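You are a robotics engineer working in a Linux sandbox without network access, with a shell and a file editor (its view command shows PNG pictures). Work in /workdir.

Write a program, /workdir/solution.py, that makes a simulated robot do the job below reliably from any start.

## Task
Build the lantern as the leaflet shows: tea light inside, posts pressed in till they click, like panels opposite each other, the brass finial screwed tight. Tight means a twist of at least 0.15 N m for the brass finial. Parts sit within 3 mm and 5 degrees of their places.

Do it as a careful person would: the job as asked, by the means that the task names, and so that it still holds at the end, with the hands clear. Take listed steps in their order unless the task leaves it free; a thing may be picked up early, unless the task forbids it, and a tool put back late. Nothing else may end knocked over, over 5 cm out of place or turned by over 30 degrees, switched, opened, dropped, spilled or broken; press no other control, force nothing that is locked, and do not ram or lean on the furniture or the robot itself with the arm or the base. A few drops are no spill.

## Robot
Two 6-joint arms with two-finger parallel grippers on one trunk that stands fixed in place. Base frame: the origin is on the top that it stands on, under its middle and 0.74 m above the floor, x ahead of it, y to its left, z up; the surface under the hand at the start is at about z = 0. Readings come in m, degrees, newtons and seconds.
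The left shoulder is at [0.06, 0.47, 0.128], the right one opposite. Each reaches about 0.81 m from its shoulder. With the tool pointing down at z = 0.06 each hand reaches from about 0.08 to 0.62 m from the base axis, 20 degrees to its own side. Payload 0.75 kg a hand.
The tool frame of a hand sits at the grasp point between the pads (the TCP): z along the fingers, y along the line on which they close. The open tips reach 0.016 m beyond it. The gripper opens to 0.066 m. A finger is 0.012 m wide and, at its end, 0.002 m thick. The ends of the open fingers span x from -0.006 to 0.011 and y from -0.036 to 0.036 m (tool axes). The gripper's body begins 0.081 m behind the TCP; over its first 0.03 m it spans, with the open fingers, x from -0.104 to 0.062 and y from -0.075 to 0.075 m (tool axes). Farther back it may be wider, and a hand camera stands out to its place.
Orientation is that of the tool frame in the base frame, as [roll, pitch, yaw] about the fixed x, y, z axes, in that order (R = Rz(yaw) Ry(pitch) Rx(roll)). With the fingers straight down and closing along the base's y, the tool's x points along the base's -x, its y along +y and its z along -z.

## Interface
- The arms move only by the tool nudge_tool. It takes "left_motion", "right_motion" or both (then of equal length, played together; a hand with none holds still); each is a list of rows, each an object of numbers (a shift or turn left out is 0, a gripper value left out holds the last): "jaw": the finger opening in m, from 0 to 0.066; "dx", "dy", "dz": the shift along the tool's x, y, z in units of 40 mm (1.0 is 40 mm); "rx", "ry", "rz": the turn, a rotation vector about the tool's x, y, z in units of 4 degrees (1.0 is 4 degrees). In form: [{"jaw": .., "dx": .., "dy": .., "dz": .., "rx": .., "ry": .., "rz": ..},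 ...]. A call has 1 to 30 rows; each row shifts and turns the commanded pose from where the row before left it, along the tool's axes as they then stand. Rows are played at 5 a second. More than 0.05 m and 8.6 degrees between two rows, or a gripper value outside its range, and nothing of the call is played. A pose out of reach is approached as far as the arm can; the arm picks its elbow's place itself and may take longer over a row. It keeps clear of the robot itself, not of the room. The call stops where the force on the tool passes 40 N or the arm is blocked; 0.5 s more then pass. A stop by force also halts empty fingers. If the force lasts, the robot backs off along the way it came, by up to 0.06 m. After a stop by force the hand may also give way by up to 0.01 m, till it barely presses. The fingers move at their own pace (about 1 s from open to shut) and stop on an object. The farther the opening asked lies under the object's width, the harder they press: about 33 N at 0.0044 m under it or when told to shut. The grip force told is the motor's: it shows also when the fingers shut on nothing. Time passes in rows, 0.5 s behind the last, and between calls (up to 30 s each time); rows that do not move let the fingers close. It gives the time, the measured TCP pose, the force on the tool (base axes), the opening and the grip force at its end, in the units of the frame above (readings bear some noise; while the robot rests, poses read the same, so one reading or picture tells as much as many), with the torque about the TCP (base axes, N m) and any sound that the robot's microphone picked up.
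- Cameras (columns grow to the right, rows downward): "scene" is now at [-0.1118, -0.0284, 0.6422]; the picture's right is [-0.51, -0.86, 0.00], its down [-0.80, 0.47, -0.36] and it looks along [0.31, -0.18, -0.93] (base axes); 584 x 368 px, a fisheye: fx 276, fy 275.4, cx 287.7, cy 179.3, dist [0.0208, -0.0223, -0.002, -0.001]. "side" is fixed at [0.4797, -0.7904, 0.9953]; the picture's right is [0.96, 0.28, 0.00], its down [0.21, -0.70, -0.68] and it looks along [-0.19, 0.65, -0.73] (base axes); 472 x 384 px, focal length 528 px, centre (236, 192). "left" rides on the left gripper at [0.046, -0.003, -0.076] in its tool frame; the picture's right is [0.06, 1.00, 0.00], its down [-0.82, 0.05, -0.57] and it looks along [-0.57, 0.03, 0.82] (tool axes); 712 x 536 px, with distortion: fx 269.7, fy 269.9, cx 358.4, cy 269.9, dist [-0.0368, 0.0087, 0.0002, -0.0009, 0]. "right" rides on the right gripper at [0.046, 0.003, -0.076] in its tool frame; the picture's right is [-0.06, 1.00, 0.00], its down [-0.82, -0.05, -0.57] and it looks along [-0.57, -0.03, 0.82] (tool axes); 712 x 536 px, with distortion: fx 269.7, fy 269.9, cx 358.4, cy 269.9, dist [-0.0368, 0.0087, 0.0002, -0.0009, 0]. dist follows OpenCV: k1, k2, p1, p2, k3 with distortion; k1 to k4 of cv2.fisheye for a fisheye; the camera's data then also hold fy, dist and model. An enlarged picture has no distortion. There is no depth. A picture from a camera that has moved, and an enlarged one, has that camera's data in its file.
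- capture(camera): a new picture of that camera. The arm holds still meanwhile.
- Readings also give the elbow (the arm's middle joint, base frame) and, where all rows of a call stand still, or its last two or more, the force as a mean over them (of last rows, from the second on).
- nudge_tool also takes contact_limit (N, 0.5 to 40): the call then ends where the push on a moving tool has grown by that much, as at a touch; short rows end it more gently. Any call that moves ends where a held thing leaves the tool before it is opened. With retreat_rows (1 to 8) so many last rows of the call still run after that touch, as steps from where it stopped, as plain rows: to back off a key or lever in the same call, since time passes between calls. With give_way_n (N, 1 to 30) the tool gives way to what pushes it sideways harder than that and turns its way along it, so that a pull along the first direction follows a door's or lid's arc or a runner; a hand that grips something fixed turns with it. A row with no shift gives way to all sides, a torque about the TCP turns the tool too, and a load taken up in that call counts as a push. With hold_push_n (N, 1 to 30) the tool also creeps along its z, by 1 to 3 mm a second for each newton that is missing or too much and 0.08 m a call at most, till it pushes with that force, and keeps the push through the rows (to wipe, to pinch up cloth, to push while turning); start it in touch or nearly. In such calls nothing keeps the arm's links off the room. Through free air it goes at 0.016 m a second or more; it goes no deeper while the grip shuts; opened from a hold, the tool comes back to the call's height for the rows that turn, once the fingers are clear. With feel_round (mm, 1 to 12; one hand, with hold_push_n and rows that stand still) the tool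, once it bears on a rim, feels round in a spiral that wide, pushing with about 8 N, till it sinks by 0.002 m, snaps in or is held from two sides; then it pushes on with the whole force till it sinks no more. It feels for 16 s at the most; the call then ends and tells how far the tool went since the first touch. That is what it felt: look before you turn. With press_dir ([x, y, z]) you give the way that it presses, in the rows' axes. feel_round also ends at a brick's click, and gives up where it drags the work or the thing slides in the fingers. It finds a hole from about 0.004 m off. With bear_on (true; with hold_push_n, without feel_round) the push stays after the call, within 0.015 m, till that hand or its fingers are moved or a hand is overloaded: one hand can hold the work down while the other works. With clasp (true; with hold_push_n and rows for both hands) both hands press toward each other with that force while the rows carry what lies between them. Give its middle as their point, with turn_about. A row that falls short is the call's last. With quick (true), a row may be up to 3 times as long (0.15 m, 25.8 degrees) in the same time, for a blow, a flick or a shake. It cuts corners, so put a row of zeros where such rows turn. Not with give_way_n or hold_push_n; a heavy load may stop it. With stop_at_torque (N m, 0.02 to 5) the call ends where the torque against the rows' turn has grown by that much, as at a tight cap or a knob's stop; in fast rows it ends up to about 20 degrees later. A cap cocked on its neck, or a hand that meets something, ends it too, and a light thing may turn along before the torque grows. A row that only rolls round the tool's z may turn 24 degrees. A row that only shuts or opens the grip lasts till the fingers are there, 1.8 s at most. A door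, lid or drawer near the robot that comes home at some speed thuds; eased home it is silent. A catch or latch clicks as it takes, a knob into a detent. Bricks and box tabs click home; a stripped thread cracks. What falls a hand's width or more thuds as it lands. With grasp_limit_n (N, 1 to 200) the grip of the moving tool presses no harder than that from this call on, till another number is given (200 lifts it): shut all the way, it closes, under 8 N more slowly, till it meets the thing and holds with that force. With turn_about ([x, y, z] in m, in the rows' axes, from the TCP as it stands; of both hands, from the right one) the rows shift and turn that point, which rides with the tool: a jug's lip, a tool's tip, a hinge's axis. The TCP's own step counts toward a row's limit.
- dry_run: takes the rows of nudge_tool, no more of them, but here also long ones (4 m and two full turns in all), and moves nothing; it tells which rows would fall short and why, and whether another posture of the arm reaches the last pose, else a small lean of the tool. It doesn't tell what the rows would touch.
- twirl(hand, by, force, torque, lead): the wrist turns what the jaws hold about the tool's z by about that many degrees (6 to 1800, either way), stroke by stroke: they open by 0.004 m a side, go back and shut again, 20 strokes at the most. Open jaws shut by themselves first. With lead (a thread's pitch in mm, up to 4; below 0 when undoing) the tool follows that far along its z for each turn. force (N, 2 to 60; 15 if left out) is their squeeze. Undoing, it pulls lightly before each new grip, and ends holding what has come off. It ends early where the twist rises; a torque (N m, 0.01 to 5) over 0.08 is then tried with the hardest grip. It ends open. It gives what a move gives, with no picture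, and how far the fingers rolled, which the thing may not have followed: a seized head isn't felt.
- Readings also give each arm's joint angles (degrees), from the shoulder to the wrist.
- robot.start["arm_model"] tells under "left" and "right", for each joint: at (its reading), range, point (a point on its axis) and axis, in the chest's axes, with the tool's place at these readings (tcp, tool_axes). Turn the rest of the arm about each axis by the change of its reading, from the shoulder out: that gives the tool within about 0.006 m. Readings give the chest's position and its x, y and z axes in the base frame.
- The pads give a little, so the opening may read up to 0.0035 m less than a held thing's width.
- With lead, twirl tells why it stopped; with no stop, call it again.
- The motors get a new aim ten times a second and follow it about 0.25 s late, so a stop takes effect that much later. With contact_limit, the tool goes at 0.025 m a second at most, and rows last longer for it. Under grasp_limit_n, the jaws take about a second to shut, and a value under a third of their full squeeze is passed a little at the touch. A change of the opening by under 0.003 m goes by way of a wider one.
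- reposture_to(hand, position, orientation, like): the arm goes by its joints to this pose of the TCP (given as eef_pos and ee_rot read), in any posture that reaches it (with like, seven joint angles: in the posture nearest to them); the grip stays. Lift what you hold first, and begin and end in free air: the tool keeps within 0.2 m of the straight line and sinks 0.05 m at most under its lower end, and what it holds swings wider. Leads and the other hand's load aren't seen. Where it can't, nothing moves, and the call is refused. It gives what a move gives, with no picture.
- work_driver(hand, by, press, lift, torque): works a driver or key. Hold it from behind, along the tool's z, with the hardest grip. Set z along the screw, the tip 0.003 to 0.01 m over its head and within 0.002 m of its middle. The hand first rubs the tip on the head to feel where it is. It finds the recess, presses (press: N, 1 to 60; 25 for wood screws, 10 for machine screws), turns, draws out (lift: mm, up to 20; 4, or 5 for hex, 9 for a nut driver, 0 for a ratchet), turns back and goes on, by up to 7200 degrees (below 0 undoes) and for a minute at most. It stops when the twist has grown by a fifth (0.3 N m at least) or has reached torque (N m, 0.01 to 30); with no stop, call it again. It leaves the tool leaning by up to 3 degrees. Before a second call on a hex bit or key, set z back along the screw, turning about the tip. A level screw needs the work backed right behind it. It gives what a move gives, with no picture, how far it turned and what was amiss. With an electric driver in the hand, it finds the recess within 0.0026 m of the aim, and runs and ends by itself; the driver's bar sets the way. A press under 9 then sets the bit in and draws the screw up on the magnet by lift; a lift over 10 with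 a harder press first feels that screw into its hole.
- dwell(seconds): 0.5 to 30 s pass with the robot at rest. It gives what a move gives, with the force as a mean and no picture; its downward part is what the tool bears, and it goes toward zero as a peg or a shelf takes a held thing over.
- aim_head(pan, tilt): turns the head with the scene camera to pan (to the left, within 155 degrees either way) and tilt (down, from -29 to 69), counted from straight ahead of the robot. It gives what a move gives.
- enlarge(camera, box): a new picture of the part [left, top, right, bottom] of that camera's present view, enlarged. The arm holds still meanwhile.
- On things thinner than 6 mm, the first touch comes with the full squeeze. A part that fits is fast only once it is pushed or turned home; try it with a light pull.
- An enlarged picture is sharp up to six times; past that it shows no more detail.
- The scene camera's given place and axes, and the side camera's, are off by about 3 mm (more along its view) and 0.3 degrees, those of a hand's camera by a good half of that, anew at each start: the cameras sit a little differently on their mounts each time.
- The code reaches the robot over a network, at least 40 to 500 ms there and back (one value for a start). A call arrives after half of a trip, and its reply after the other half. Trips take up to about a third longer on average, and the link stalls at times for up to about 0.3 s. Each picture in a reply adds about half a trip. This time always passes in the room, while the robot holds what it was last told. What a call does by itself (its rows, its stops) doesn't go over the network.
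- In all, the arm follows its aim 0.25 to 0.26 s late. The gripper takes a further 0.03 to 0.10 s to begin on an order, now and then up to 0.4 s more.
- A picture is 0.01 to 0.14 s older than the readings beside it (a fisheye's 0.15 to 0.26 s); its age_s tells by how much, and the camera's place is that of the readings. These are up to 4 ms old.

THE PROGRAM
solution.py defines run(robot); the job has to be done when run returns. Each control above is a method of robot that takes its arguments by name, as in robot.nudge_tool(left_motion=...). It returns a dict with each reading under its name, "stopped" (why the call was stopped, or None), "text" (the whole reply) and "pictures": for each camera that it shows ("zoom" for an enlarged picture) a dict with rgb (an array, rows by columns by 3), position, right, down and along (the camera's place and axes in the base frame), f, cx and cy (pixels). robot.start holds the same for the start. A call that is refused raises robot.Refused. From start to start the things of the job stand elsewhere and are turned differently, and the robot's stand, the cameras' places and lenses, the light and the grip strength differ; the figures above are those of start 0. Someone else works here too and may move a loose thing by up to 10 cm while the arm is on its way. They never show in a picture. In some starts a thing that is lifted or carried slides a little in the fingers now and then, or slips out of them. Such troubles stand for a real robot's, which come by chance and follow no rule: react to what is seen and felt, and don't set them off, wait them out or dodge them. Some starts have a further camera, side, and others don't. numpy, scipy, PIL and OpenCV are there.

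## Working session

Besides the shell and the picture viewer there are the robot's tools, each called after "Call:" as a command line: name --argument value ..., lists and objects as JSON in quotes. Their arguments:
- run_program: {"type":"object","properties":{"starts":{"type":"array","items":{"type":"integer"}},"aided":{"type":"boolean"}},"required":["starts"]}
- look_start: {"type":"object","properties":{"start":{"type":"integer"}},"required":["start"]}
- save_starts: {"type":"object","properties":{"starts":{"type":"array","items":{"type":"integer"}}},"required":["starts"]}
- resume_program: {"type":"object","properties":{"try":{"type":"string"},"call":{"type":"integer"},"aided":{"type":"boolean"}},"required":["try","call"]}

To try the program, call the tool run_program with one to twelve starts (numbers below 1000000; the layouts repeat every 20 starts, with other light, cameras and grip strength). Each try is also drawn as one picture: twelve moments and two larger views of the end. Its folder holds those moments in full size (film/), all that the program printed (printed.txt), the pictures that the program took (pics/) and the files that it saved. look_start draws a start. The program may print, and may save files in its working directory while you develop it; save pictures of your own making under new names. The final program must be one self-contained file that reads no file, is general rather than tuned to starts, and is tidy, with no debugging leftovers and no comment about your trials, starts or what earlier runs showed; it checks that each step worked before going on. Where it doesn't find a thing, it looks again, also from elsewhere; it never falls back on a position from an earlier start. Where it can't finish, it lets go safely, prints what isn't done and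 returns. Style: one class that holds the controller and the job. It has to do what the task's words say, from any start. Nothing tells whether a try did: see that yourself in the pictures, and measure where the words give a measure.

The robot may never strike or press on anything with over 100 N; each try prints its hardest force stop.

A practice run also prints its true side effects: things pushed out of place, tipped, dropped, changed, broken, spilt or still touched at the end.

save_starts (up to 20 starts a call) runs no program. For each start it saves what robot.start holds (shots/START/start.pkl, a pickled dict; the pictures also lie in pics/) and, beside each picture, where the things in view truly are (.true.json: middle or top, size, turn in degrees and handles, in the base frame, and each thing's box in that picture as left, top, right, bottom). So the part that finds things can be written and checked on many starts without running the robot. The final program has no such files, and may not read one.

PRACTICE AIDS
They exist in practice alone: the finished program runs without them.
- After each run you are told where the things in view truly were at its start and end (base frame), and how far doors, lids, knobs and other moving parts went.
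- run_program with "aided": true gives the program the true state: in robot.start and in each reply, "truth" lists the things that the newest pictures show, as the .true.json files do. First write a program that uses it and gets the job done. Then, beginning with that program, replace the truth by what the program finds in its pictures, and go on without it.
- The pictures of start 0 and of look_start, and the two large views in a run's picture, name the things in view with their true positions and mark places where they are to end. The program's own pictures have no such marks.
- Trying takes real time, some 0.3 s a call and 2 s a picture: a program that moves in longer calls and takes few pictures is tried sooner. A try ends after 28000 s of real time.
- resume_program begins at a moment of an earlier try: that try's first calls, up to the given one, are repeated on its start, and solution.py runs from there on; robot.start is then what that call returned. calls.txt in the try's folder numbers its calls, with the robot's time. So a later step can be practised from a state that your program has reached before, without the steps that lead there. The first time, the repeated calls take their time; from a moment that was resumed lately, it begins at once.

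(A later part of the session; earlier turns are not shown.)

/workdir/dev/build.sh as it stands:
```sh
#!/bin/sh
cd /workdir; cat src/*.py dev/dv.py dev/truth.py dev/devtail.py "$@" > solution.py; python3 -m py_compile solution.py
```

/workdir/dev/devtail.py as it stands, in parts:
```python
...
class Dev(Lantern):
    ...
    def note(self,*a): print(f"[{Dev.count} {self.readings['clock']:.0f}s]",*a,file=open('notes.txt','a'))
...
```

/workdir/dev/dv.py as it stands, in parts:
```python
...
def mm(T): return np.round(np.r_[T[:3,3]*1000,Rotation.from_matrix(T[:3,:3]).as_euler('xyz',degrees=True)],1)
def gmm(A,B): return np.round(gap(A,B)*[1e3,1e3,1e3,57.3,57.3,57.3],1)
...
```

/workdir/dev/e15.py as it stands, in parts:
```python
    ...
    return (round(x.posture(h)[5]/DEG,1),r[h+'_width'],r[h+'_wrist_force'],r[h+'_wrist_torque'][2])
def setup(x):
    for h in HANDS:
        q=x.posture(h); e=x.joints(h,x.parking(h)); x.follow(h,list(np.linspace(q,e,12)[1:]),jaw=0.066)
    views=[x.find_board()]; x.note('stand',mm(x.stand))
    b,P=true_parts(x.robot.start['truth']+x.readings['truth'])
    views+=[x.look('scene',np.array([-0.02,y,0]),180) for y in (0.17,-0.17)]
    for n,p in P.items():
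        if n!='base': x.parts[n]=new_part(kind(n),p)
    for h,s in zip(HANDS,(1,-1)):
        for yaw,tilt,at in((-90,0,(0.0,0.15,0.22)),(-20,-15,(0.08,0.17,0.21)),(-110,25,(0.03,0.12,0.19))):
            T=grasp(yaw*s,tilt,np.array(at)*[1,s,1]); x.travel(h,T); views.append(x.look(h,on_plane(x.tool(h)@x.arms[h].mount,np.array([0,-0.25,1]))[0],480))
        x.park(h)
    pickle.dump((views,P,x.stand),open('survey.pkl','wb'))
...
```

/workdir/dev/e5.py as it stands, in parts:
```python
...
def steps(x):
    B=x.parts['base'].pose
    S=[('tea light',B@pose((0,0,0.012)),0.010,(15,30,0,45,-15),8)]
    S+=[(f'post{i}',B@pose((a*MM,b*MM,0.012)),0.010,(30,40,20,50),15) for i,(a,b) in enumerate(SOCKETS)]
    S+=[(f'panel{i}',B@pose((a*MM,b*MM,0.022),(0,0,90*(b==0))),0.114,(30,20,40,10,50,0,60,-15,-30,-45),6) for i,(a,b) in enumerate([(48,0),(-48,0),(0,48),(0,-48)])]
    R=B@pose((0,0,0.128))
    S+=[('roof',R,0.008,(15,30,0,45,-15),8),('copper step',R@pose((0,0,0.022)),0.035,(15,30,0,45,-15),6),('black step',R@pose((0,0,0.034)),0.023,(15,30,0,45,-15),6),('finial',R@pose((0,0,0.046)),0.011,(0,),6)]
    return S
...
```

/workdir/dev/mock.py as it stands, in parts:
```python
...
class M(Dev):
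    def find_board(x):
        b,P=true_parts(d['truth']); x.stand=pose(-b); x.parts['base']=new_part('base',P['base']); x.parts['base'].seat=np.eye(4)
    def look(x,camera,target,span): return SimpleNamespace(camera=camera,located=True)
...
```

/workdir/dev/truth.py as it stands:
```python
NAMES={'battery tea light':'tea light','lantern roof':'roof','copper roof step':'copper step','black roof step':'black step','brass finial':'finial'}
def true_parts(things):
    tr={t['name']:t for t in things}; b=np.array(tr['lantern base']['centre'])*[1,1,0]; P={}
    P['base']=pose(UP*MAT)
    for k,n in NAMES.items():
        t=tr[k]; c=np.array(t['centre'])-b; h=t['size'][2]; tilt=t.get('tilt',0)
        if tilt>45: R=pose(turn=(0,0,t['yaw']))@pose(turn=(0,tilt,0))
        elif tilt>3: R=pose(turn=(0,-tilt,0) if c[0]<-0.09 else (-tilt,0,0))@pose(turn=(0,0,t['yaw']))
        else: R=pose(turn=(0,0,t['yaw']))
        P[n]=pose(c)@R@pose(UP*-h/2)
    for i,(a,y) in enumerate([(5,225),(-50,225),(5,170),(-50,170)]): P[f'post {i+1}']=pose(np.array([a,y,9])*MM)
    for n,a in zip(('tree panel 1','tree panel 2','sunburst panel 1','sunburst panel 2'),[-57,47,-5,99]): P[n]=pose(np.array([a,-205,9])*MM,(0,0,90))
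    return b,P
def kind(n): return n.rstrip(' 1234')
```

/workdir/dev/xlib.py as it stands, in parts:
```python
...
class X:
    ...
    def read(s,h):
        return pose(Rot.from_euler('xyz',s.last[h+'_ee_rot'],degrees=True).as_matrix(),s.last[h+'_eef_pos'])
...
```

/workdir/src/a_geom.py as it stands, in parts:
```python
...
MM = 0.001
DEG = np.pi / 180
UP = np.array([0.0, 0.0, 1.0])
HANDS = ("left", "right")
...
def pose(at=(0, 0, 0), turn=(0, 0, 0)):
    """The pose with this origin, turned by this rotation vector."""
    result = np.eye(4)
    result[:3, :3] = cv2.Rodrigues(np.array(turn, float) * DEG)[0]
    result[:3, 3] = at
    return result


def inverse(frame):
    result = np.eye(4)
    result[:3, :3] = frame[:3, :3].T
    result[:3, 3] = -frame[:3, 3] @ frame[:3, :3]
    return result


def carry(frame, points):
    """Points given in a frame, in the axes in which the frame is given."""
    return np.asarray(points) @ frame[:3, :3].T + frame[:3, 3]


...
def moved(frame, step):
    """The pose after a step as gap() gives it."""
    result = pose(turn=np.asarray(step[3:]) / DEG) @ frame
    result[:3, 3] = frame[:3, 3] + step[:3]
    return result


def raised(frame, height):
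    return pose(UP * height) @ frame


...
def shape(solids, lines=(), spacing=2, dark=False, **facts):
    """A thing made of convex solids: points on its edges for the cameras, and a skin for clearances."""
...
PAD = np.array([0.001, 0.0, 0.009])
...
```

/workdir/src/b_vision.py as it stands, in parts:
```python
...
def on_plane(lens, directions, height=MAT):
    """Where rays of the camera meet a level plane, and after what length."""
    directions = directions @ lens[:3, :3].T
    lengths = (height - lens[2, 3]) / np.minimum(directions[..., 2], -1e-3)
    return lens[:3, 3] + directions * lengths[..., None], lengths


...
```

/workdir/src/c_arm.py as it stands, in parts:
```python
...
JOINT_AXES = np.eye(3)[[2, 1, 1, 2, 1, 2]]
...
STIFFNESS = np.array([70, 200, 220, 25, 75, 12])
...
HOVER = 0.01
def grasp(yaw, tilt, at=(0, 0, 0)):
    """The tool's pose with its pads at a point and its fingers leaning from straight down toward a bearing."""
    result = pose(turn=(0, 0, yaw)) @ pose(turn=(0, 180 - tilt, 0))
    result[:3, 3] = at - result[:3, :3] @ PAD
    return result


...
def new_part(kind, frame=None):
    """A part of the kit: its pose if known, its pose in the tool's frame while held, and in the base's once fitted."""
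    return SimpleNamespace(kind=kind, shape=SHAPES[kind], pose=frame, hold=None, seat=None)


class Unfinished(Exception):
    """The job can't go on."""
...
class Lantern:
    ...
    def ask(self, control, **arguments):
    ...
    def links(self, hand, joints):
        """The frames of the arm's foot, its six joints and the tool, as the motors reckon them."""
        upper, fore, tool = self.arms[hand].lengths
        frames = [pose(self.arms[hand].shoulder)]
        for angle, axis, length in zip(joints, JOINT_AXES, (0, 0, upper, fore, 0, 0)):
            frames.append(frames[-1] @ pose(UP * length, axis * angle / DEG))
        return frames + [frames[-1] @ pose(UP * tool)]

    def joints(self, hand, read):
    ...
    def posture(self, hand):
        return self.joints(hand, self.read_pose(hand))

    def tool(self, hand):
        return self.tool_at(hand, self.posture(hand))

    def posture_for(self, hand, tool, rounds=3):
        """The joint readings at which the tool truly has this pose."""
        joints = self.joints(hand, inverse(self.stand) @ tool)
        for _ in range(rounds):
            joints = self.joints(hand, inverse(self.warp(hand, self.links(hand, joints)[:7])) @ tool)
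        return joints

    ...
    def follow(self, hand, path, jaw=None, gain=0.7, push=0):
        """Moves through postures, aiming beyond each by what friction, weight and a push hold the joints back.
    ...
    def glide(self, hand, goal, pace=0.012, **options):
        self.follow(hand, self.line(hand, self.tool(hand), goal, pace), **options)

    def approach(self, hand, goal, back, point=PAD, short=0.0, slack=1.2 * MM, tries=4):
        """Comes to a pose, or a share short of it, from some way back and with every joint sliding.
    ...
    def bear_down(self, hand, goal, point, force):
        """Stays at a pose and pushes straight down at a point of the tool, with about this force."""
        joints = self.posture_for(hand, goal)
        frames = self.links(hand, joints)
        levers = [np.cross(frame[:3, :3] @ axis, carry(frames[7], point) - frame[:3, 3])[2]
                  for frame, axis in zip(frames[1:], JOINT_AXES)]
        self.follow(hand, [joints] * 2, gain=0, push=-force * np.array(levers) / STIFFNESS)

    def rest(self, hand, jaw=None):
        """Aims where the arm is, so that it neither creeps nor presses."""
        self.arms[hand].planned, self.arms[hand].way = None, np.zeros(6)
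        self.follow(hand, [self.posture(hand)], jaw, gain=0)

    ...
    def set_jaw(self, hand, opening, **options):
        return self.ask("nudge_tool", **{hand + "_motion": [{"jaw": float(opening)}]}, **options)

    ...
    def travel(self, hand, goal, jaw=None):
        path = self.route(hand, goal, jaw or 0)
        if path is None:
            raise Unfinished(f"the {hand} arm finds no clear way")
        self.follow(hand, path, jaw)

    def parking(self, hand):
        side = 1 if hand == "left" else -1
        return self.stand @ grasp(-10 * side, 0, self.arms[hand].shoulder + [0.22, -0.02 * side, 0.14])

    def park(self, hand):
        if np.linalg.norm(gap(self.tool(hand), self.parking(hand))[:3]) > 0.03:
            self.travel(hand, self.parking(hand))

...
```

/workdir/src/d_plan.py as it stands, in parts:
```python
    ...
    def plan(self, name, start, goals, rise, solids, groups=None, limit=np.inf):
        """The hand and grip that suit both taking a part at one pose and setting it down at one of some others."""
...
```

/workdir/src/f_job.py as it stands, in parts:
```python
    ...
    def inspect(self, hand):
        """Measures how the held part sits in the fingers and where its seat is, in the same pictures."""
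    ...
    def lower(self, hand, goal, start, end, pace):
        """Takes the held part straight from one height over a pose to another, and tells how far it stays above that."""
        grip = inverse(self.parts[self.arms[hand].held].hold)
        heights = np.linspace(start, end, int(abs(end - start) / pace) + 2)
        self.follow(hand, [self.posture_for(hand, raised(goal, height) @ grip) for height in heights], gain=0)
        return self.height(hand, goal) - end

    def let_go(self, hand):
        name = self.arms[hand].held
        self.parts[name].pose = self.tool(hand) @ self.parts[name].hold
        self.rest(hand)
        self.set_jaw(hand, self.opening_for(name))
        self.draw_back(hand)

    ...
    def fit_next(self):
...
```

```bash
cd /workdir; cat > dev/xs.py <<'EOF'
def setup(x,hands=HANDS):
    for h in HANDS:
        q=x.posture(h); e=x.joints(h,x.parking(h)); x.follow(h,list(np.linspace(q,e,12)[1:]),jaw=0.066)
    x.find_board(); x.note('stand',mm(x.stand))
    b,P=true_parts(x.robot.start['truth']+x.readings['truth'])
    for n,p in P.items():
        if n!='base': x.parts[n]=new_part(kind(n),p)
    for h,s in zip(HANDS,(1,-1)):
        if h not in hands: continue
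        for yaw,tilt,at in((-90,0,(0.0,0.15,0.22)),(-20,-15,(0.08,0.17,0.21)),(-110,25,(0.03,0.12,0.19))):
            T=grasp(yaw*s,tilt,np.array(at)*[1,s,1]); x.travel(h,T); x.look(h,on_plane(x.tool(h)@x.arms[h].mount,np.array([0,-0.25,1]))[0],480)
        x.park(h)
def truth(x,*names):
    r=x.ask('capture',camera='scene')
    return [(t['name'][-5:],np.round(np.array(t['centre'])*1000).astype(int).tolist(),t.get('tilt')) for t in r['truth'] if any(n in t['name'] for n in names)]
EOF
cat > dev/e16.py <<'EOF'
def main(x):
    setup(x,('left',))
    x.steps=[x.steps[4]]+x.steps[5:]; seat=x.steps[0][1]
    h=x.fit_next(); a=x.arms[h]; P=x.parts['base'].pose@seat; r=x.readings
    def post(): return [t[1:] for t in truth(x,'post') if t[1][2]>78]
    x.note('post',post(),x.clicks)
    for cyc,(height,side,yaw) in enumerate(((0.108,1,-90),(0.108,-1,-90),(0.06,1,-90),(0.108,1,0),(0.108,-1,0))):
        T=P@grasp(yaw,0 if height>0.1 else 30,UP*(height+0.007))@pose((0,side*0.008,0))
        x.travel(h,T@pose(UP*-0.04),0.042); x.glide(h,T@pose(UP*-0.006)); x.approach(h,T,T[:3,2]*-0.006); x.rest(h); T0=x.tool(h)
        x.note('cycle',cyc,gmm(T,T0))
        for w in np.arange(0.034,0.018,-0.001):
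            c=x.clicks; x.set_jaw(h,w)
            y=carry(inverse(x.tool(h)),carry(P,UP*height))[1]
            x.note('w',round(w*1e3),r[h+'_width'],'over',round((abs(y)+0.008-r[h+'_width']/2)*1e3,1),'F',r[h+'_grip_force'],r[h+'_wrist_force'])
            if x.clicks!=c: break
        x.note('popped',post()); x.set_jaw(h,0.042); x.glide(h,T@pose(UP*-0.04)); x.note('left',post(),x.clicks)
        T=P@grasp(-90,0,UP*(0.116+0.007+0.002))
        x.travel(h,T@pose(UP*-0.02),0.02); x.glide(h,T@pose(UP*-0.006)); x.approach(h,T,T[:3,2]*-0.005,slack=0.8*MM); x.set_jaw(h,0.0085)
        q=x.posture(h); a.planned=q; a.way=np.zeros(6); x.note('over pin',gmm(T,x.tool(h)))
        for f in (0,3,5,7,9,12,15,18):
            fr=x.links(h,q); lev=np.array([np.cross(F[:3,:3]@ax,carry(fr[7],PAD)-F[:3,3])[2] for F,ax in zip(fr[1:],JOINT_AXES)])
            x.follow(h,[q,q],gain=0,push=-f*lev/STIFFNESS+np.eye(6)[1]*0.55*DEG); x.note('push',f,gmm(T,x.tool(h)),r[h+'_wrist_force'],x.clicks)
            if x.clicks>0 and f>=(0,9,12,0,15)[cyc]: break
        x.set_jaw(h,0.02); x.glide(h,T@pose(UP*-0.02),0.01); x.note('lifted',post(),x.clicks)
EOF
sh dev/build.sh dev/xs.py dev/e16.py; timeout 300 python3 dev/mock.py 1 | tail -3
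```

```text
Traceback (most recent call last):
  File "/workdir/dev/mock.py", line 31, in <module>
    X=M(Rob()); main(X); print('calls',Dev.count,'real',time.time()-Dev.t0)
                ~~~~^^^
  File "<string>", line 1281, in main
  File "<string>", line 841, in travel
Unfinished: the right arm finds no clear way
```

Call:
run_program --starts '[1]' --aided true

```text
start 1: the program crashed; ended at 171 s after 85 calls; force stops 0; side effects: ln post0 is still touched; picture: runs/026_start1/film.png
truly, at the start (base frame, m): battery tea light middle [0.31, -0.112, 0.029], turned -65.0 degrees; copper tree panel middle [0.158, -0.2, 0.061], turned -90.0 degrees; gold sunburst panel middle [0.21, -0.2, 0.061], turned -90.0 degrees; copper tree panel middle [0.262, -0.2, 0.061], turned -90.0 degrees; gold sunburst panel middle [0.314, -0.2, 0.061], turned -90.0 degrees; lantern roof middle [0.347, 0.245, 0.038], turned -85.0 degrees; copper roof step middle [0.384, 0.053, 0.015], turned -44.0 degrees; black roof step middle [0.255, 0.137, 0.015], turned 15.0 degrees; grooved post middle [0.165, 0.175, 0.071], turned -90.0 degrees; grooved post middle [0.22, 0.175, 0.071], turned -90.0 degrees; grooved post middle [0.165, 0.23, 0.071], turned -90.0 degrees; grooved post middle [0.22, 0.23, 0.071], turned -90.0 degrees; brass finial middle [0.31, 0.11, 0.027], turned 3.0 degrees; lantern leaflet middle [0.53, 0.018, 0.133], turned -90.0 degrees; lantern base middle [0.215, 0.005, 0.02], turned -90.0 degrees; lantern project board middle [0.265, 0.005, 0.015], turned -90.0 degrees
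truly, at the end (base frame, m): battery tea light middle [0.31, -0.112, 0.029], turned -65.0 degrees; copper tree panel middle [0.158, -0.2, 0.061], turned -90.0 degrees; gold sunburst panel middle [0.21, -0.2, 0.061], turned -90.0 degrees; copper tree panel middle [0.262, -0.2, 0.061], turned -90.0 degrees; gold sunburst panel middle [0.314, -0.2, 0.061], turned -90.0 degrees; lantern roof middle [0.347, 0.245, 0.038], turned -85.0 degrees; copper roof step middle [0.384, 0.053, 0.015], turned -44.0 degrees; black roof step middle [0.255, 0.137, 0.015], turned 15.0 degrees; grooved post middle [0.168, 0.042, 0.093], turned -91.0 degrees; grooved post middle [0.22, 0.175, 0.071], turned -90.0 degrees; grooved post middle [0.165, 0.23, 0.071], turned -90.0 degrees; grooved post middle [0.22, 0.23, 0.071], turned -90.0 degrees; brass finial middle [0.31, 0.11, 0.027], turned 3.0 degrees; lantern base middle [0.215, 0.005, 0.02], turned -90.0 degrees; lantern project board middle [0.265, 0.005, 0.015], turned -90.0 degrees; red t-shirt middle [0.35, 0.429, 0.039]
real 290
Traceback (most recent call last):
  File "solution.py", line 1254, in run
    try: main(x)
         ~~~~^^^
  File "solution.py", line 1276, in main
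    h=x.fit_next(); a=x.arms[h]; P=x.parts['base'].pose@seat; r=x.readings
  File "solution.py", line 1186, in fit_next
    self.insert(plan)
    ~~~~~~~~~~~^^^^^^
  File "solution.py", line 1143, in insert
    raise Unfinished(f"the {plan.name} doesn't go in")
<run_path>.Unfinished: the post 4 doesn't go in
```

```bash
cd /workdir; c() { sed 's/  */ /g; s/\[ /[/g; s/ [0-9]*s\]/]/' | cut -c1-135; }; sed -n '/PLAN post/,$p' runs/026_start1/notes.txt | grep -v near | c; echo; tac runs/025_start55/notes.txt | sed '/PLAN/q' | tac | grep -v near | c; ls runs/026_start1/fit*
```

```text
[12] PLAN post 4 right [-50. 166.4 92.9 -180. 30. -90. ] 1.1
[14] fit post 4 [-50.2 170.3 8.9 -0.1 -0.2 -0.5] d [-0.2 0.3 -0.1 -0.1 -0.2 -0.5] 0.35 276
[17] gripped [-0.5 2.1 -0.5 0.1 0.2 -0.3] 0.0152
[21] fit post 4 [-45.5 57.9 44.8 -0.7 -0.3 0.5] d [1.6 -1.1 -1.2 -0.9 -0.9 0.4] 0.23 252
[21] fit base [0.2 0.6 9. 0. 0. 0.1] d [0.1 0.3 0. 0. 0. 0.1] 0.29 394
[25] TRY post 4 0.01 [-0. -0.5 12.2 0.2 -0.1 0.1] [1.7 0.4 11.9 0.4 -0.3 -0.3] [-0.1, 1.1, 4.9] blocked
[29] TRY post 4 0.01 [-0.6 0.2 12.9 0.1 0.1 0.1] [1.3 1.6 11.7 0.5 -0.1 -0.1] [-0.4, -0.4, 8.1] blocked
[31] TRY post 4 0.01 [-0.7 -0.6 11.9 -0.1 0.1 0.2] [1.2 2.6 11.5 0.8 -0.2 -0.1] [-0.1, 2.8, 8.5] blocked
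[34] fit post 4 [-47.6 44.7 31.9 -0.8 0.8 -0.2] d [-1.3 -1. -1.1 -0.3 1. 0. ] 0.23 267
[34] fit base [0.2 0.7 9. 0. 0. 0.1] d [-0. 0. 0. 0. 0. -0.] 0.31 399
[36] TRY post 4 0.01 [0.1 0.1 11. 0.1 0.1 -0.2] [0.5 0.3 10.3 0.1 0.1 -0. ] [-0.9, -0.6, 5.3] blocked
[38] TRY post 4 0.01 [-0.4 -0.4 10.9 -0.3 -0.4 0.4] [0.3 1.7 10.3 0.5 0.2 -0.4] [0.0, 1.9, 6.3] blocked
[42] TRY post 4 0.01 [0.4 -0. 12. 0. -0.3 0.2] [1.2 0.5 10.3 0.3 -0. -0.2] [0.2, 2.2, 6.2] blocked
[46] TRY post 4 0.01 [-0.3 0.5 12.6 0. 0.1 -0.1] [-0.2 2.4 10.3 0.5 0. -0.1] [-0.9, 1.6, 6.5] blocked
[49] fit post 4 [-47.6 46. 32.6 -2. 0. -0.2] d [-0.1 -1.3 -0.1 -1.5 0.1 0. ] 0.23 268
[49] fit base [0.2 0.7 9. 0. 0. 0.1] d [0. 0.1 0. 0. 0. 0. ] 0.3 371
[53] TRY post 4 0.01 [-1.1 -1. 11.1 -0.1 -0.4 0.2] [0.8 -0.2 10. 0.3 -0. -0.2] [-0.5, 2.2, 7.0] blocked
[57] TRY post 4 0.01 [-0.4 0.2 12.3 -0.1 -0.1 0.1] [1.8 1.7 10.4 0.4 0. -0.1] [0.1, 1.7, 7.6] blocked
[62] TRY post 4 0.01 [-1.9 0.5 12.5 0.1 0.2 -0.2] [0.1 0.9 10.2 0.4 0. -0. ] [-0.9, 2.7, 5.9] blocked
[66] TRY post 4 0.01 [0.2 -0.1 12. 0.3 -0.2 0.5] [0.3 0.5 10.2 0.4 0.3 -0.2] [-0.3, 1.1, 7.1] blocked
[69] fit post 4 [-46.9 45.9 32.5 -0.1 0.2 -0.3] d [-0. 0. -0.3 0.5 -0. -0. ] 0.23 279
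[69] fit base [0.3 0.8 9.1 0. 0. 0.1] d [0. 0.1 0. 0. 0. -0. ] 0.31 389
[71] TRY post 4 0.01 [-0.9 0.8 12.3 -0. 0.4 0.1] [1. 2.6 9.7 0.5 0.2 -0.3] [0.2, 2.6, 6.8] blocked
[76] TRY post 4 0.01 [-1.7 -0.8 11.3 -0.1 -0. 0.1] [0.1 -0.1 9.6 0.3 -0. -0.2] [-0.8, 2.5, 4.9] blocked
[78] TRY post 4 0.01 [0.5 -0.7 12.3 0.1 -0. -0.2] [1.3 1.3 9.5 0.4 -0.2 -0.1] [-0.4, 1.6, 4.5] blocked
[80] TRY post 4 0.01 [-1.8 1.3 12.2 -0. -0.2 0.5] [-0. 1.6 9.6 0.3 0.1 -0.2] [-0.6, -0.1, 4.3] blocked
[83] fit post 4 [-47.8 46.7 32.7 -1.3 0.1 -0.2] d [0.1 -1. 0.3 -0.9 -0.1 0. ] 0.24 277
[83] fit base [0.3 0.8 9.1 0. 0. 0.1] d [0. 0. 0. 0. 0. 0.] 0.3 367
[85] TRY post 4 0.01 [-0.6 -1.1 11.6 -0.1 0.2 0. ] [-0.3 0.1 10. 0.2 0.3 -0.3] [-0.7, 1.9, 5.0] blocked

[131] PLAN post 4 left [-52.1 170. 74.8 180. 20. 180. ] 0.4
[133] fit post 4 [-50.2 170.7 9. -0.1 -0.2 -0.1] d [-0.2 0.7 -0. -0.1 -0.2 -0.1] 0.38 181
[136] gripped [0.7 0.8 -1.2 -0.1 0.1 0.4] 0.0152
[140] fit post 4 [50.1 46.6 44.8 -0.8 -0.9 -90.4] d [-0.5 -0.2 0.2 -0.2 1. 0.1] 0.32 345
[140] fit base [-0.4 1.6 9.3 -0. 0. -0.3] d [-0.4 1. 0. 0. 0. -0.3] 0.31 1341
[142] TRY post 4 0.01 [-0.7 0. 11.4 0. -0.1 -0.5] [1. -0.8 9.5 -0.4 -0. -0.2] [3.5, -5.0, 7.8] blocked
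[144] TRY post 4 0.01 [-0.6 -0.6 11.1 0.1 0. -0.3] [-0.1 -0.6 9.2 -0.2 0.1 -0. ] [2.9, -3.3, 5.9] blocked
[147] TRY post 4 0.01 [-1.1 -0.6 12.1 0.1 -0. -0.3] [1. -1.7 9.9 -0.2 -0.1 0.1] [0.5, -3.1, 5.1] blocked
[150] fit post 4 [47.5 49.5 31.5 -0.4 0. -90.4] d [0.8 -0.9 -0.3 -0.2 -0.2 -0.2] 0.31 347
[150] fit base [-0.4 1.2 9.2 -0. 0. -0.4] d [-0. -0.4 -0. 0. -0. -0. ] 0.31 1308
[152] TRY post 4 0.01 [0.2 -0.1 11.9 0.1 -0. -0.1] [0.9 -1.1 9. -0.2 -0.1 0.1] [-0.2, -1.0, 3.6] blocked
[155] TRY post 4 0.01 [-0.6 -1.1 11.2 -0.1 -0.1 -0.1] [0.2 -0.3 8.6 -0.3 -0.1 0.1] [1.1, -2.7, 4.6] blocked
[157] TRY post 4 0.01 [-0.1 -0.7 12. -0.2 0.1 -0.1] [1.6 -0.3 9.7 -0.4 -0.1 0. ] [0.3, -1.7, 4.2] blocked
[159] TRY post 4 0.01 [-0.8 0.5 11.5 -0.2 -0.1 0. ] [0.9 -0.3 10.6 -0.4 -0.3 0.3] [1.2, -2.0, 4.0] blocked
[162] fit post 4 [46.6 50.8 33.4 -0.3 0.2 -89.9] d [-0.2 0.2 -1. -0.1 -0.1 0.2] 0.31 344
[162] fit base [-0.5 1.3 9.2 -0. 0. -0.3] d [-0.1 0.1 -0. 0. -0. 0.1] 0.31 1313
[165] TRY post 4 0.01 [-0.7 -1.5 12.3 -0.1 -0.1 -0.1] [0.6 -1.7 8.7 -0.3 -0.1 0.2] [1.7, -2.7, 4.9] blocked
[168] TRY post 4 0.01 [0.3 0.5 11.1 0.1 0.1 -0.1] [1.4 -0.6 10.1 -0.2 -0.2 0.1] [2.2, -3.7, 4.1] blocked
[170] TRY post 4 0.01 [-1.2 0.7 11. 0. 0.2 -0.2] [0.4 0.7 9.5 -0.1 -0.3 0. ] [2.0, -4.0, 2.5] blocked
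[174] TRY post 4 0.01 [-0.2 -0.7 12.3 -0.1 -0. -0.2] [0.9 -1. 8.6 0.1 0.1 0. ] [-0.9, -0.2, 3.1] blocked
[177] fit post 4 [47.2 50.5 31.9 -0.3 0.4 -89.5] d [0.1 0.2 0.6 0. -0.2 0.3] 0.32 345
[177] fit base [-0.5 1.3 9.2 -0. 0. -0.3] d [0. 0. -0. 0. -0. 0.] 0.31 1308
[180] TRY post 4 0.01 [0.1 0.4 12.2 -0.1 0.1 -0.1] [0.7 -0.1 9.3 -0.3 -0.1 -0.1] [0.0, -2.4, 4.4] blocked
[185] TRY post 4 0.01 [-1.5 -0.7 11.8 -0. 0.2 0.1] [-0.2 -1. 9. -0.2 0. 0.2] [1.1, -1.6, 4.2] blocked
[188] TRY post 4 0.01 [0.7 -0.2 12. 0.2 -0.1 -0.1] [1.3 -1.1 9.3 -0.1 -0.3 0.1] [0.7, -3.2, 4.9] blocked
[193] TRY post 4 0.01 [-0.6 -0.8 14.1 -0.1 -0.4 0. ] [-0. 0.2 9.2 -0.3 0. 0.3] [0.1, -1.4, 3.7] blocked
[196] fit post 4 [48.3 50.7 36.1 -0.2 0.2 -90. ] d [1.2 -0. 0.8 -0. -0.3 -0.1] 0.31 332
[196] fit base [-0.5 1.5 9.2 -0. 0. -0.3] d [0. 0.1 -0. 0. -0. 0. ] 0.31 1318
[200] TRY post 4 0.01 [0. -0.4 11.7 -0.1 -0.1 -0.1] [0.8 -0.9 9.1 -0.3 -0.1 0.2] [0.7, -3.1, 5.4] blocked
runs/026_start1/fit_005_base.png
runs/026_start1/fit_014_post4.png
runs/026_start1/fit_021_base.png
runs/026_start1/fit_021_post4.png
runs/026_start1/fit_034_base.png
runs/026_start1/fit_034_post4.png
runs/026_start1/fit_049_base.png
runs/026_start1/fit_049_post4.png
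runs/026_start1/fit_069_base.png
runs/026_start1/fit_069_post4.png
runs/026_start1/fit_083_base.png
runs/026_start1/fit_083_post4.png
```

```bash
cd /workdir; cat > dev/xi.py <<'EOF'
def insert_post(self, plan):
    hand, part = plan.hand, self.parts[plan.name]
    turn = inverse(self.parts["base"].pose @ self.steps[0][1]) @ plan.goal
    self.travel(hand, raised(plan.goal, part.shape.rims[0] + HOVER) @ inverse(part.hold))
    goal = self.inspect(hand) @ turn; rim=0.010
    now=lambda: self.tool(hand) @ part.hold
    for attempt in range(6):
        if attempt and attempt%2==0:
            self.lower(hand, goal, rim, rim + 0.005, 0.004); goal = self.inspect(hand) @ turn
        way = np.sign(goal[:3,3]-self.parts['base'].pose[:3,3])*[1,1,0]*(-1)**attempt
        lean = np.cross(UP,way)*3*DEG
        at=lambda s,z: moved(goal,np.r_[way*s*MM+UP*(rim+z*MM),lean])@inverse(part.hold)
        self.approach(hand, at(-1.7,1.0), UP * 0.006, part.hold[:3, 3], 0.3, 1.3 * MM)
        self.note('aimed',gmm(goal,now()))
        self.follow(hand,[self.posture_for(hand,at(-1.7,z)) for z in (0,-1.5,-3,-4)],gain=0)
        self.note('touch',gmm(goal,now()),self.readings[hand + "_wrist_force"])
        for s in (-0.5,0.7,1.9,3.1):
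            if self.height(hand,goal)<rim-0.002: break
            self.follow(hand,[self.posture_for(hand,at(v,-4.5)) for v in (s-0.8,s-0.4,s)],gain=0)
            self.note('sweep',s,gmm(goal,now()),self.readings[hand + "_wrist_force"])
        if self.height(hand,goal)<rim-0.002: break
        self.follow(hand,[self.posture_for(hand,at(s,z)) for s,z in ((1.5,-2),(0,0),(-1,3))],gain=0)
    else: raise Unfinished('no')
    goal[:2,3]=now()[:2,3]; clicks=self.clicks
    self.glide(hand,raised(goal,0.005)@inverse(part.hold),0.004,gain=0); self.note('upright',gmm(goal,now()))
    self.lower(hand, goal, 0.004, -0.001, 0.003); self.note('down', gmm(goal, now()), self.readings[hand + "_wrist_force"])
    for force in (3,6,9,12,18,24):
        if self.clicks > clicks: break
        self.bear_down(hand, goal @ inverse(part.hold), part.hold[:3, 3], force)
        self.note('pressed', force, gmm(goal, now()), self.readings[hand + "_wrist_force"])
    self.let_go(hand)
Dev.insert=insert_post
EOF
python3 - <<'EOF'
p='/workdir/dev/e16.py'; s=open(p).read()
s=s.replace("setup(x,('left',))","setup(x)")
s=s.replace("""x.steps=[x.steps[4]]+x.steps[5:]; seat=x.steps[0][1]
    h=x.fit_next(); a=""","""x.steps=x.steps[1:]; seat=x.steps[3][1]
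    for k in range(4): x.fit_next()
    x.park('right'); h='left'; a=""")
s=s.replace("if t[1][2]>78]","if np.hypot(*(np.array(t[1][:2])-carry(inverse(x.stand),P[:3,3])[:2]*1000))<30]")
s=s.replace("((0.108,1,-90),(0.108,-1,-90),(0.06,1,-90),(0.108,1,0),(0.108,-1,0))","((0.108,1,-90),(0.108,-1,-90),(0.06,1,-90),(0.108,1,0))")
open(p,'w').write(s)
EOF
sh dev/build.sh dev/xs.py dev/xi.py dev/e16.py; for s in 1 15; do timeout 300 python3 dev/mock.py $s 2>&1| tail -3; done
```

```text
calls 247 real 13.560839891433716
calls 248 real 13.208103656768799
```

Call:
run_program --starts '[1,55]' --aided true

```text
start 1: the program crashed; ended at 156 s after 78 calls; force stops 0; side effects: ln post0 is still touched; picture: runs/027_start1/film.png
truly, at the start (base frame, m): battery tea light middle [0.31, -0.112, 0.029], turned -65.0 degrees; copper tree panel middle [0.158, -0.2, 0.061], turned -90.0 degrees; gold sunburst panel middle [0.21, -0.2, 0.061], turned -90.0 degrees; copper tree panel middle [0.262, -0.2, 0.061], turned -90.0 degrees; gold sunburst panel middle [0.314, -0.2, 0.061], turned -90.0 degrees; lantern roof middle [0.347, 0.245, 0.038], turned -85.0 degrees; copper roof step middle [0.384, 0.053, 0.015], turned -44.0 degrees; black roof step middle [0.255, 0.137, 0.015], turned 15.0 degrees; grooved post middle [0.165, 0.175, 0.071], turned -90.0 degrees; grooved post middle [0.22, 0.175, 0.071], turned -90.0 degrees; grooved post middle [0.165, 0.23, 0.071], turned -90.0 degrees; grooved post middle [0.22, 0.23, 0.071], turned -90.0 degrees; brass finial middle [0.31, 0.11, 0.027], turned 3.0 degrees; lantern leaflet middle [0.53, 0.018, 0.133], turned -90.0 degrees; lantern base middle [0.215, 0.005, 0.02], turned -90.0 degrees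; lantern project board middle [0.265, 0.005, 0.015], turned -90.0 degrees
truly, at the end (base frame, m): battery tea light middle [0.31, -0.112, 0.029], turned -65.0 degrees; copper tree panel middle [0.158, -0.2, 0.061], turned -90.0 degrees; gold sunburst panel middle [0.21, -0.2, 0.061], turned -90.0 degrees; copper tree panel middle [0.262, -0.2, 0.061], turned -90.0 degrees; gold sunburst panel middle [0.314, -0.2, 0.061], turned -90.0 degrees; lantern roof middle [0.347, 0.245, 0.038], turned -85.0 degrees; copper roof step middle [0.384, 0.053, 0.015], turned -44.0 degrees; black roof step middle [0.255, 0.137, 0.015], turned 15.0 degrees; grooved post middle [0.261, -0.042, 0.093], turned -89.0 degrees; grooved post middle [0.22, 0.175, 0.071], turned -90.0 degrees; grooved post middle [0.165, 0.23, 0.071], turned -90.0 degrees; grooved post middle [0.22, 0.23, 0.071], turned -90.0 degrees; brass finial middle [0.31, 0.11, 0.027], turned 3.0 degrees; lantern project board middle [0.265, 0.005, 0.015], turned -90.0 degrees; lantern base middle [0.215, 0.005, 0.02], turned -90.0 degrees; red t-shirt middle [0.35, 0.429, 0.039]
real 288
Traceback (most recent call last):
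  File "solution.py", line 1254, in run
    try: main(x)
         ~~~~^^^
  File "solution.py", line 1308, in main
    for k in range(4): x.fit_next()
                       ~~~~~~~~~~^^
  File "solution.py", line 1186, in fit_next
    self.insert(plan)
    ~~~~~~~~~~~^^^^^^
  File "solution.py", line 1295, in insert_post
    else: raise Unfinished('no')
          ^^^^^^^^^^^^^^^^^^^^^^
<run_path>.Unfinished: no

start 55: the program ran to its end; ended at 535 s after 284 calls; force stops 0; side effects: none; picture: runs/027_start55/film.png
truly, at the start (base frame, m): battery tea light middle [0.161, 0.231, 0.02], turned -85.0 degrees; copper tree panel middle [0.258, -0.2, 0.061], turned -90.0 degrees; gold sunburst panel middle [0.31, -0.2, 0.061], turned -90.0 degrees; copper tree panel middle [0.362, -0.2, 0.061], turned -90.0 degrees; gold sunburst panel middle [0.414, -0.2, 0.061], turned -90.0 degrees; lantern roof middle [0.437, 0.227, 0.038], turned -87.0 degrees; copper roof step middle [0.478, 0.007, 0.015], turned 151.0 degrees; black roof step middle [0.34, 0.269, 0.015], turned -170.0 degrees; grooved post middle [0.265, 0.175, 0.071], turned -90.0 degrees; grooved post middle [0.32, 0.175, 0.071], turned -90.0 degrees; grooved post middle [0.265, 0.23, 0.071], turned -90.0 degrees; grooved post middle [0.32, 0.23, 0.071], turned -90.0 degrees; brass finial middle [0.238, 0.12, 0.027], turned 160.0 degrees; lantern base middle [0.315, 0.005, 0.02], turned -90.0 degrees; lantern project board middle [0.365, 0.005, 0.015], turned -90.0 degrees; lantern leaflet middle [0.625, 0.005, 0.133], turned -90.0 degrees
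truly, at the end (base frame, m): battery tea light middle [0.161, 0.231, 0.02], turned -85.0 degrees; copper tree panel middle [0.257, -0.2, 0.061], turned -90.0 degrees; gold sunburst panel middle [0.309, -0.2, 0.061], turned -90.0 degrees; copper tree panel middle [0.361, -0.2, 0.061], turned -90.0 degrees; gold sunburst panel middle [0.413, -0.2, 0.061], turned -90.0 degrees; lantern roof middle [0.437, 0.227, 0.038], turned -87.0 degrees; copper roof step middle [0.478, 0.007, 0.015], turned 151.0 degrees; black roof step middle [0.34, 0.269, 0.015], turned -170.0 degrees; grooved post middle [0.363, 0.054, 0.083], turned 180.0 degrees; grooved post middle [0.267, 0.054, 0.083], turned -90.0 degrees; grooved post middle [0.363, -0.042, 0.083], turned -88.0 degrees; grooved post middle [0.267, -0.042, 0.083], turned -90.0 degrees; brass finial middle [0.238, 0.12, 0.027], turned 160.0 degrees; lantern base middle [0.315, 0.006, 0.02], turned -90.0 degrees; lantern project board middle [0.365, 0.005, 0.015], turned -90.0 degrees; blue t-shirt middle [0.459, -0.409, 0.038]
real 887
```

```bash
cd /workdir; c() { sed 's/  */ /g; s/\[ /[/g; s/ [0-9]*s\]/]/' | cut -c1-115; }; sed -n '/PLAN post/,$p' runs/027_start1/notes.txt | grep -v near | c | head -26; echo; sed -n '/PLAN post/,/cycle/p' runs/027_start55/notes.txt | grep -vE "near|checkp|gripped" | c | head -64
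```

```text
[19] PLAN post 4 right [-50. 166.4 92.9 -180. 30. -90. ] 1.2
[21] fit post 4 [-50.1 170.6 9. -0.8 -0. -1.3] d [-0.1 0.6 -0. -0.8 -0. -1.3] 0.31 274
[24] gripped [0.4 2.3 -0.4 0.2 -0.6 0. ] 0.0152
[28] fit post 4 [47.7 -46.9 43.1 0.5 0.5 -0.4] d [-0.6 -0.2 -0.6 -0.2 0.5 -0.1] 0.3 403
[28] fit base [0.2 0.5 9. -0. 0. -0. ] d [0.1 0.1 -0. -0. -0. 0. ] 0.36 794
[31] aimed [-1.9 2.5 13.4 3.2 3. 0. ]
[32] touch [-0.7 2.9 9. 3.4 3.1 -0.1] [-0.3, 1.1, 6.1]
[33] sweep -0.5 [-0.4 3.5 9. 3.6 3. -0. ] [-0.3, 1.8, 4.7]
[34] sweep 0.7 [-0.4 2.6 9. 3.5 3.2 -0. ] [0.1, 5.2, 0.7]
[35] sweep 1.9 [-0.2 2. 9. 3.7 3.1 0.3] [4.1, 9.8, 1.8]
[36] sweep 3.1 [0.2 1.4 9.1 3.8 3.1 0.2] [1.1, 7.4, 1.1]
[38] aimed [1.6 -1.7 12.7 -3.1 -3. 0.1]
[39] touch [2.6 -0.9 9.1 -2.9 -3. -0.2] [-0.9, 0.3, 7.3]
[40] sweep -0.5 [3. 0.8 9.2 -2.6 -3.3 -0.5] [1.0, -0.9, 6.5]
[41] sweep 0.7 [3.2 1.1 9.2 -2.6 -3.4 -0.4] [-2.4, -8.5, 2.8]
[42] sweep 1.9 [2.7 1.8 9.1 -2.7 -3.5 -0.3] [-3.2, -10.7, 3.2]
[43] sweep 3.1 [2.7 2.1 9.1 -2.8 -3.6 -0.4] [-1.6, -11.8, 3.1]
[47] fit post 4 [48.8 -50.5 32.7 -1.8 0.1 -1.9] d [0.1 -1.5 0.2 -1.3 -0.1 -1.4] 0.31 401
[47] fit base [0.2 0.7 9. -0. -0. 0. ] d [-0.1 0.2 -0. 0. -0. 0. ] 0.35 794
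[48] aimed [-1.2 2.1 12.9 3.2 2.9 0.1]
[49] touch [-0.2 2.5 9.3 3.3 3. -0.3] [-0.1, 0.7, 7.0]
[50] sweep -0.5 [0.2 2.8 9.3 3.4 2.9 -0.4] [0.1, 0.8, 3.7]
[51] sweep 0.7 [0.1 2.4 9.3 3.3 3. -0.4] [0.3, 3.2, 0.9]
[52] sweep 1.9 [0.1 1.8 9.2 3.5 3. 0. ] [2.9, 7.2, 1.5]
[53] sweep 3.1 [0.4 1.5 9.2 3.5 3. 0. ] [3.0, 8.1, 2.0]
[55] aimed [1.3 -0.3 12.7 -2.9 -3.2 0.1]

[19] PLAN post 2 left [-50. 228.6 92.9 180. 30. 90. ] 1.3
[21] fit post 2 [-50.2 225.4 9. -0.4 -0. 0.1] d [-0.2 0.4 -0. -0.4 -0. 0.1] 0.4 181
[29] fit post 2 [50.2 -48.7 41.9 -0.1 0.2 -1.3] d [0. -0.3 -0.1 -0.3 0.5 -1.4] 0.39 340
[29] fit base [0.2 0.2 9.1 -0. 0. -0. ] d [-0.1 -0. 0.1 -0. 0. -0. ] 0.38 597
[33] aimed [-0.4 1.9 13.1 3.1 2.8 -0.3]
[34] touch [-0.1 0.8 9.8 2.7 2.8 0.2] [8.3, -10.5, 10.0]
[35] sweep -0.5 [-0.3 0.4 9.9 2.6 2.9 0.1] [-9.7, 12.7, 0.9]
[36] sweep 0.7 [0. 0.1 9.9 2.7 3.1 0.3] [-10.9, 14.4, 0.2]
[37] sweep 1.9 [-0.3 -1. 9.4 2.8 3.3 0.5] [-10.1, 13.1, 0.5]
[38] sweep 3.1 [-0. -1.4 7. 3.1 3.5 0.3] [-13.4, 17.1, -0.2]
[39] upright [0. -0.3 1.9 0.5 0.1 0. ]
[40] HEARD snap
[40] down [-0.1 -0.2 0.4 0.2 -0.1 -0. ] [4.3, -5.6, 7.2]
[43] PLAN post 1 left [5. 227.1 74.8 180. 20. 90. ] 0.3
[45] fit post 1 [5.1 225.4 9. -0.4 -0. 0. ] d [0.1 0.4 -0. -0.4 -0. 0. ] 0.42 181
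[52] fit post 1 [-46.8 -45.1 41.9 0.6 -0.2 0.2] d [0.7 -0.4 0.7 -0.1 0.2 -0.2] 0.35 180
[52] fit base [0.2 0.1 9.1 -0. 0. -0.1] d [-0. -0.1 0.1 -0. 0. -0.1] 0.37 596
[55] aimed [2.1 0.8 11.9 3. -3.2 0.1]
[56] touch [2.2 0.8 10.5 2.8 -2.9 -0.1] [0.1, -3.4, 7.3]
[57] sweep -0.5 [2.2 -0.1 10.5 2.7 -3.1 0.1] [-3.1, 11.7, 2.0]
[58] sweep 0.7 [1.9 -0.4 10.5 2.7 -3.1 0.2] [-2.1, 9.6, 3.7]
[59] sweep 1.9 [1.7 -1.1 10.3 2.8 -3.1 0.4] [-4.2, 15.1, 1.8]
[60] sweep 3.1 [-0.1 -0.9 7.4 3.1 -3.1 0.3] [-2.4, 12.1, -1.0]
[61] upright [-0.2 -0.1 2. 0.3 0.1 -0.1]
[62] HEARD snap
[62] down [-0.2 -0.3 0.4 -0.2 0.3 -0.3] [1.7, -3.4, 4.0]
[65] PLAN post 4 left [-52.1 170. 74.8 180. 20. 180. ] 0.4
[67] fit post 4 [-50.1 170.7 9. -0.1 -0.1 -0.1] d [-0.1 0.7 -0. -0.1 -0.1 -0.1] 0.38 181
[75] fit post 4 [48.4 47.4 44.7 -0.9 -0.3 -90.2] d [-0. 0.6 0.6 -0.3 0.8 0.1] 0.34 335
[75] fit base [0.2 0.3 9.1 -0. 0. -0.1] d [-0. 0.2 0. 0. -0. 0. ] 0.31 1368
[76] aimed [-2.3 -2.4 13.2 -3.2 3. -0.4]
[77] touch [-1. -2.8 10.2 -3.3 2.8 -0.2] [0.7, -0.6, 8.4]
[78] sweep -0.5 [-0.3 -3.5 10.3 -3.6 2.8 -0. ] [4.6, -5.4, 8.7]
[79] sweep 0.7 [0.1 -3.7 10.3 -3.7 2.7 -0.1] [1.2, -3.0, 6.3]
[80] sweep 1.9 [0.2 -3.3 10.1 -3.7 2.7 -0.1] [0.5, -1.2, 5.2]
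[81] sweep 3.1 [0.5 -2.5 10.3 -3.7 2.8 -0.3] [0.6, -4.2, 5.7]
[84] aimed [1.9 0.7 12.6 2.8 -3.1 -0. ]
[85] touch [2.4 0.9 10.4 2.7 -3.2 -0.1] [1.7, -3.3, 9.4]
[86] sweep -0.5 [2.7 -0.2 10.3 2.6 -3.3 0.3] [-7.4, 9.8, 5.0]
[87] sweep 0.7 [2.8 -0.4 10.3 2.8 -3.4 0.2] [-6.3, 10.8, 3.2]
[88] sweep 1.9 [3. -0.7 10.4 2.9 -3.4 0.3] [-4.2, 8.6, 4.9]
[89] sweep 3.1 [3.1 -0.8 10.4 3. -3.5 0.4] [-3.3, 9.2, 4.2]
[93] fit post 4 [48.7 51.3 31.3 -0.3 1.2 -89. ] d [0.2 0.1 -0.6 0.4 -0.1 0.8] 0.3 341
[93] fit base [0.4 -0.1 9.2 0. 0. -0.1] d [0.2 -0.4 0. 0. 0. -0.1] 0.31 1316
[97] aimed [-2.2 -2. 11.9 -2.9 3. -0.2]
[98] touch [-1. -3. 9.5 -3.4 3. 0.4] [4.7, -5.7, 7.6]
[99] sweep -0.5 [-0.5 -3.3 9.6 -3.6 2.9 0.2] [4.7, -5.5, 5.8]
[100] sweep 0.7 [-0.3 -3.3 9.6 -3.8 2.9 0.2] [5.7, -8.3, 4.9]
[101] sweep 1.9 [0. -2.9 9.6 -3.8 2.9 0.2] [0.9, -4.9, 3.7]
[102] sweep 3.1 [0.3 -2.3 9.7 -3.8 3. 0.1] [-0.2, -2.5, 2.4]
[104] aimed [1.6 0.8 13.1 2.9 -3.1 0.2]
[105] touch [2.8 1.2 9.9 2.6 -3.1 -0.1] [-0.2, -0.4, 4.0]
[106] sweep -0.5 [2.9 0.5 9.7 2.5 -3.2 0.5] [-0.6, 4.8, 3.5]
[107] sweep 0.7 [2.4 0.2 9.8 2.7 -3.2 0.4] [-3.0, 6.6, 2.8]
[108] sweep 1.9 [2.2 -0.4 9.7 2.7 -3.2 0.3] [-4.9, 10.1, 0.4]
[109] sweep 3.1 [2.1 -0.6 9.7 2.7 -3.2 0.4] [-5.4, 11.2, 0.8]
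[113] fit post 4 [48.8 49.7 33.3 -0.2 0.5 -90.2] d [0.4 -0.5 0. -0.2 -0.3 -0.3] 0.31 342
[113] fit base [0.4 -0.3 9.2 0. 0. -0.1] d [-0. -0.2 0. 0. 0. -0. ] 0.31 1321
[114] aimed [-2.3 -1.6 13.3 -2.9 2.9 -0.2]
[115] touch [-0.4 -2.3 10. -3.2 2.8 0. ] [0.7, -1.9, 4.6]
[116] sweep -0.5 [-0.4 -2.5 9.8 -3.3 2.8 -0. ] [1.8, -4.4, 5.0]
[117] sweep 0.7 [-0.1 -2.6 9.9 -3.4 2.8 -0. ] [-0.2, -1.9, 3.0]
[118] sweep 1.9 [0.4 -2.4 9.8 -3.5 2.8 -0. ] [4.7, -7.5, 3.4]
[119] sweep 3.1 [0.3 -1.5 9.8 -3.5 2.9 -0.2] [3.2, -7.1, 3.4]
```

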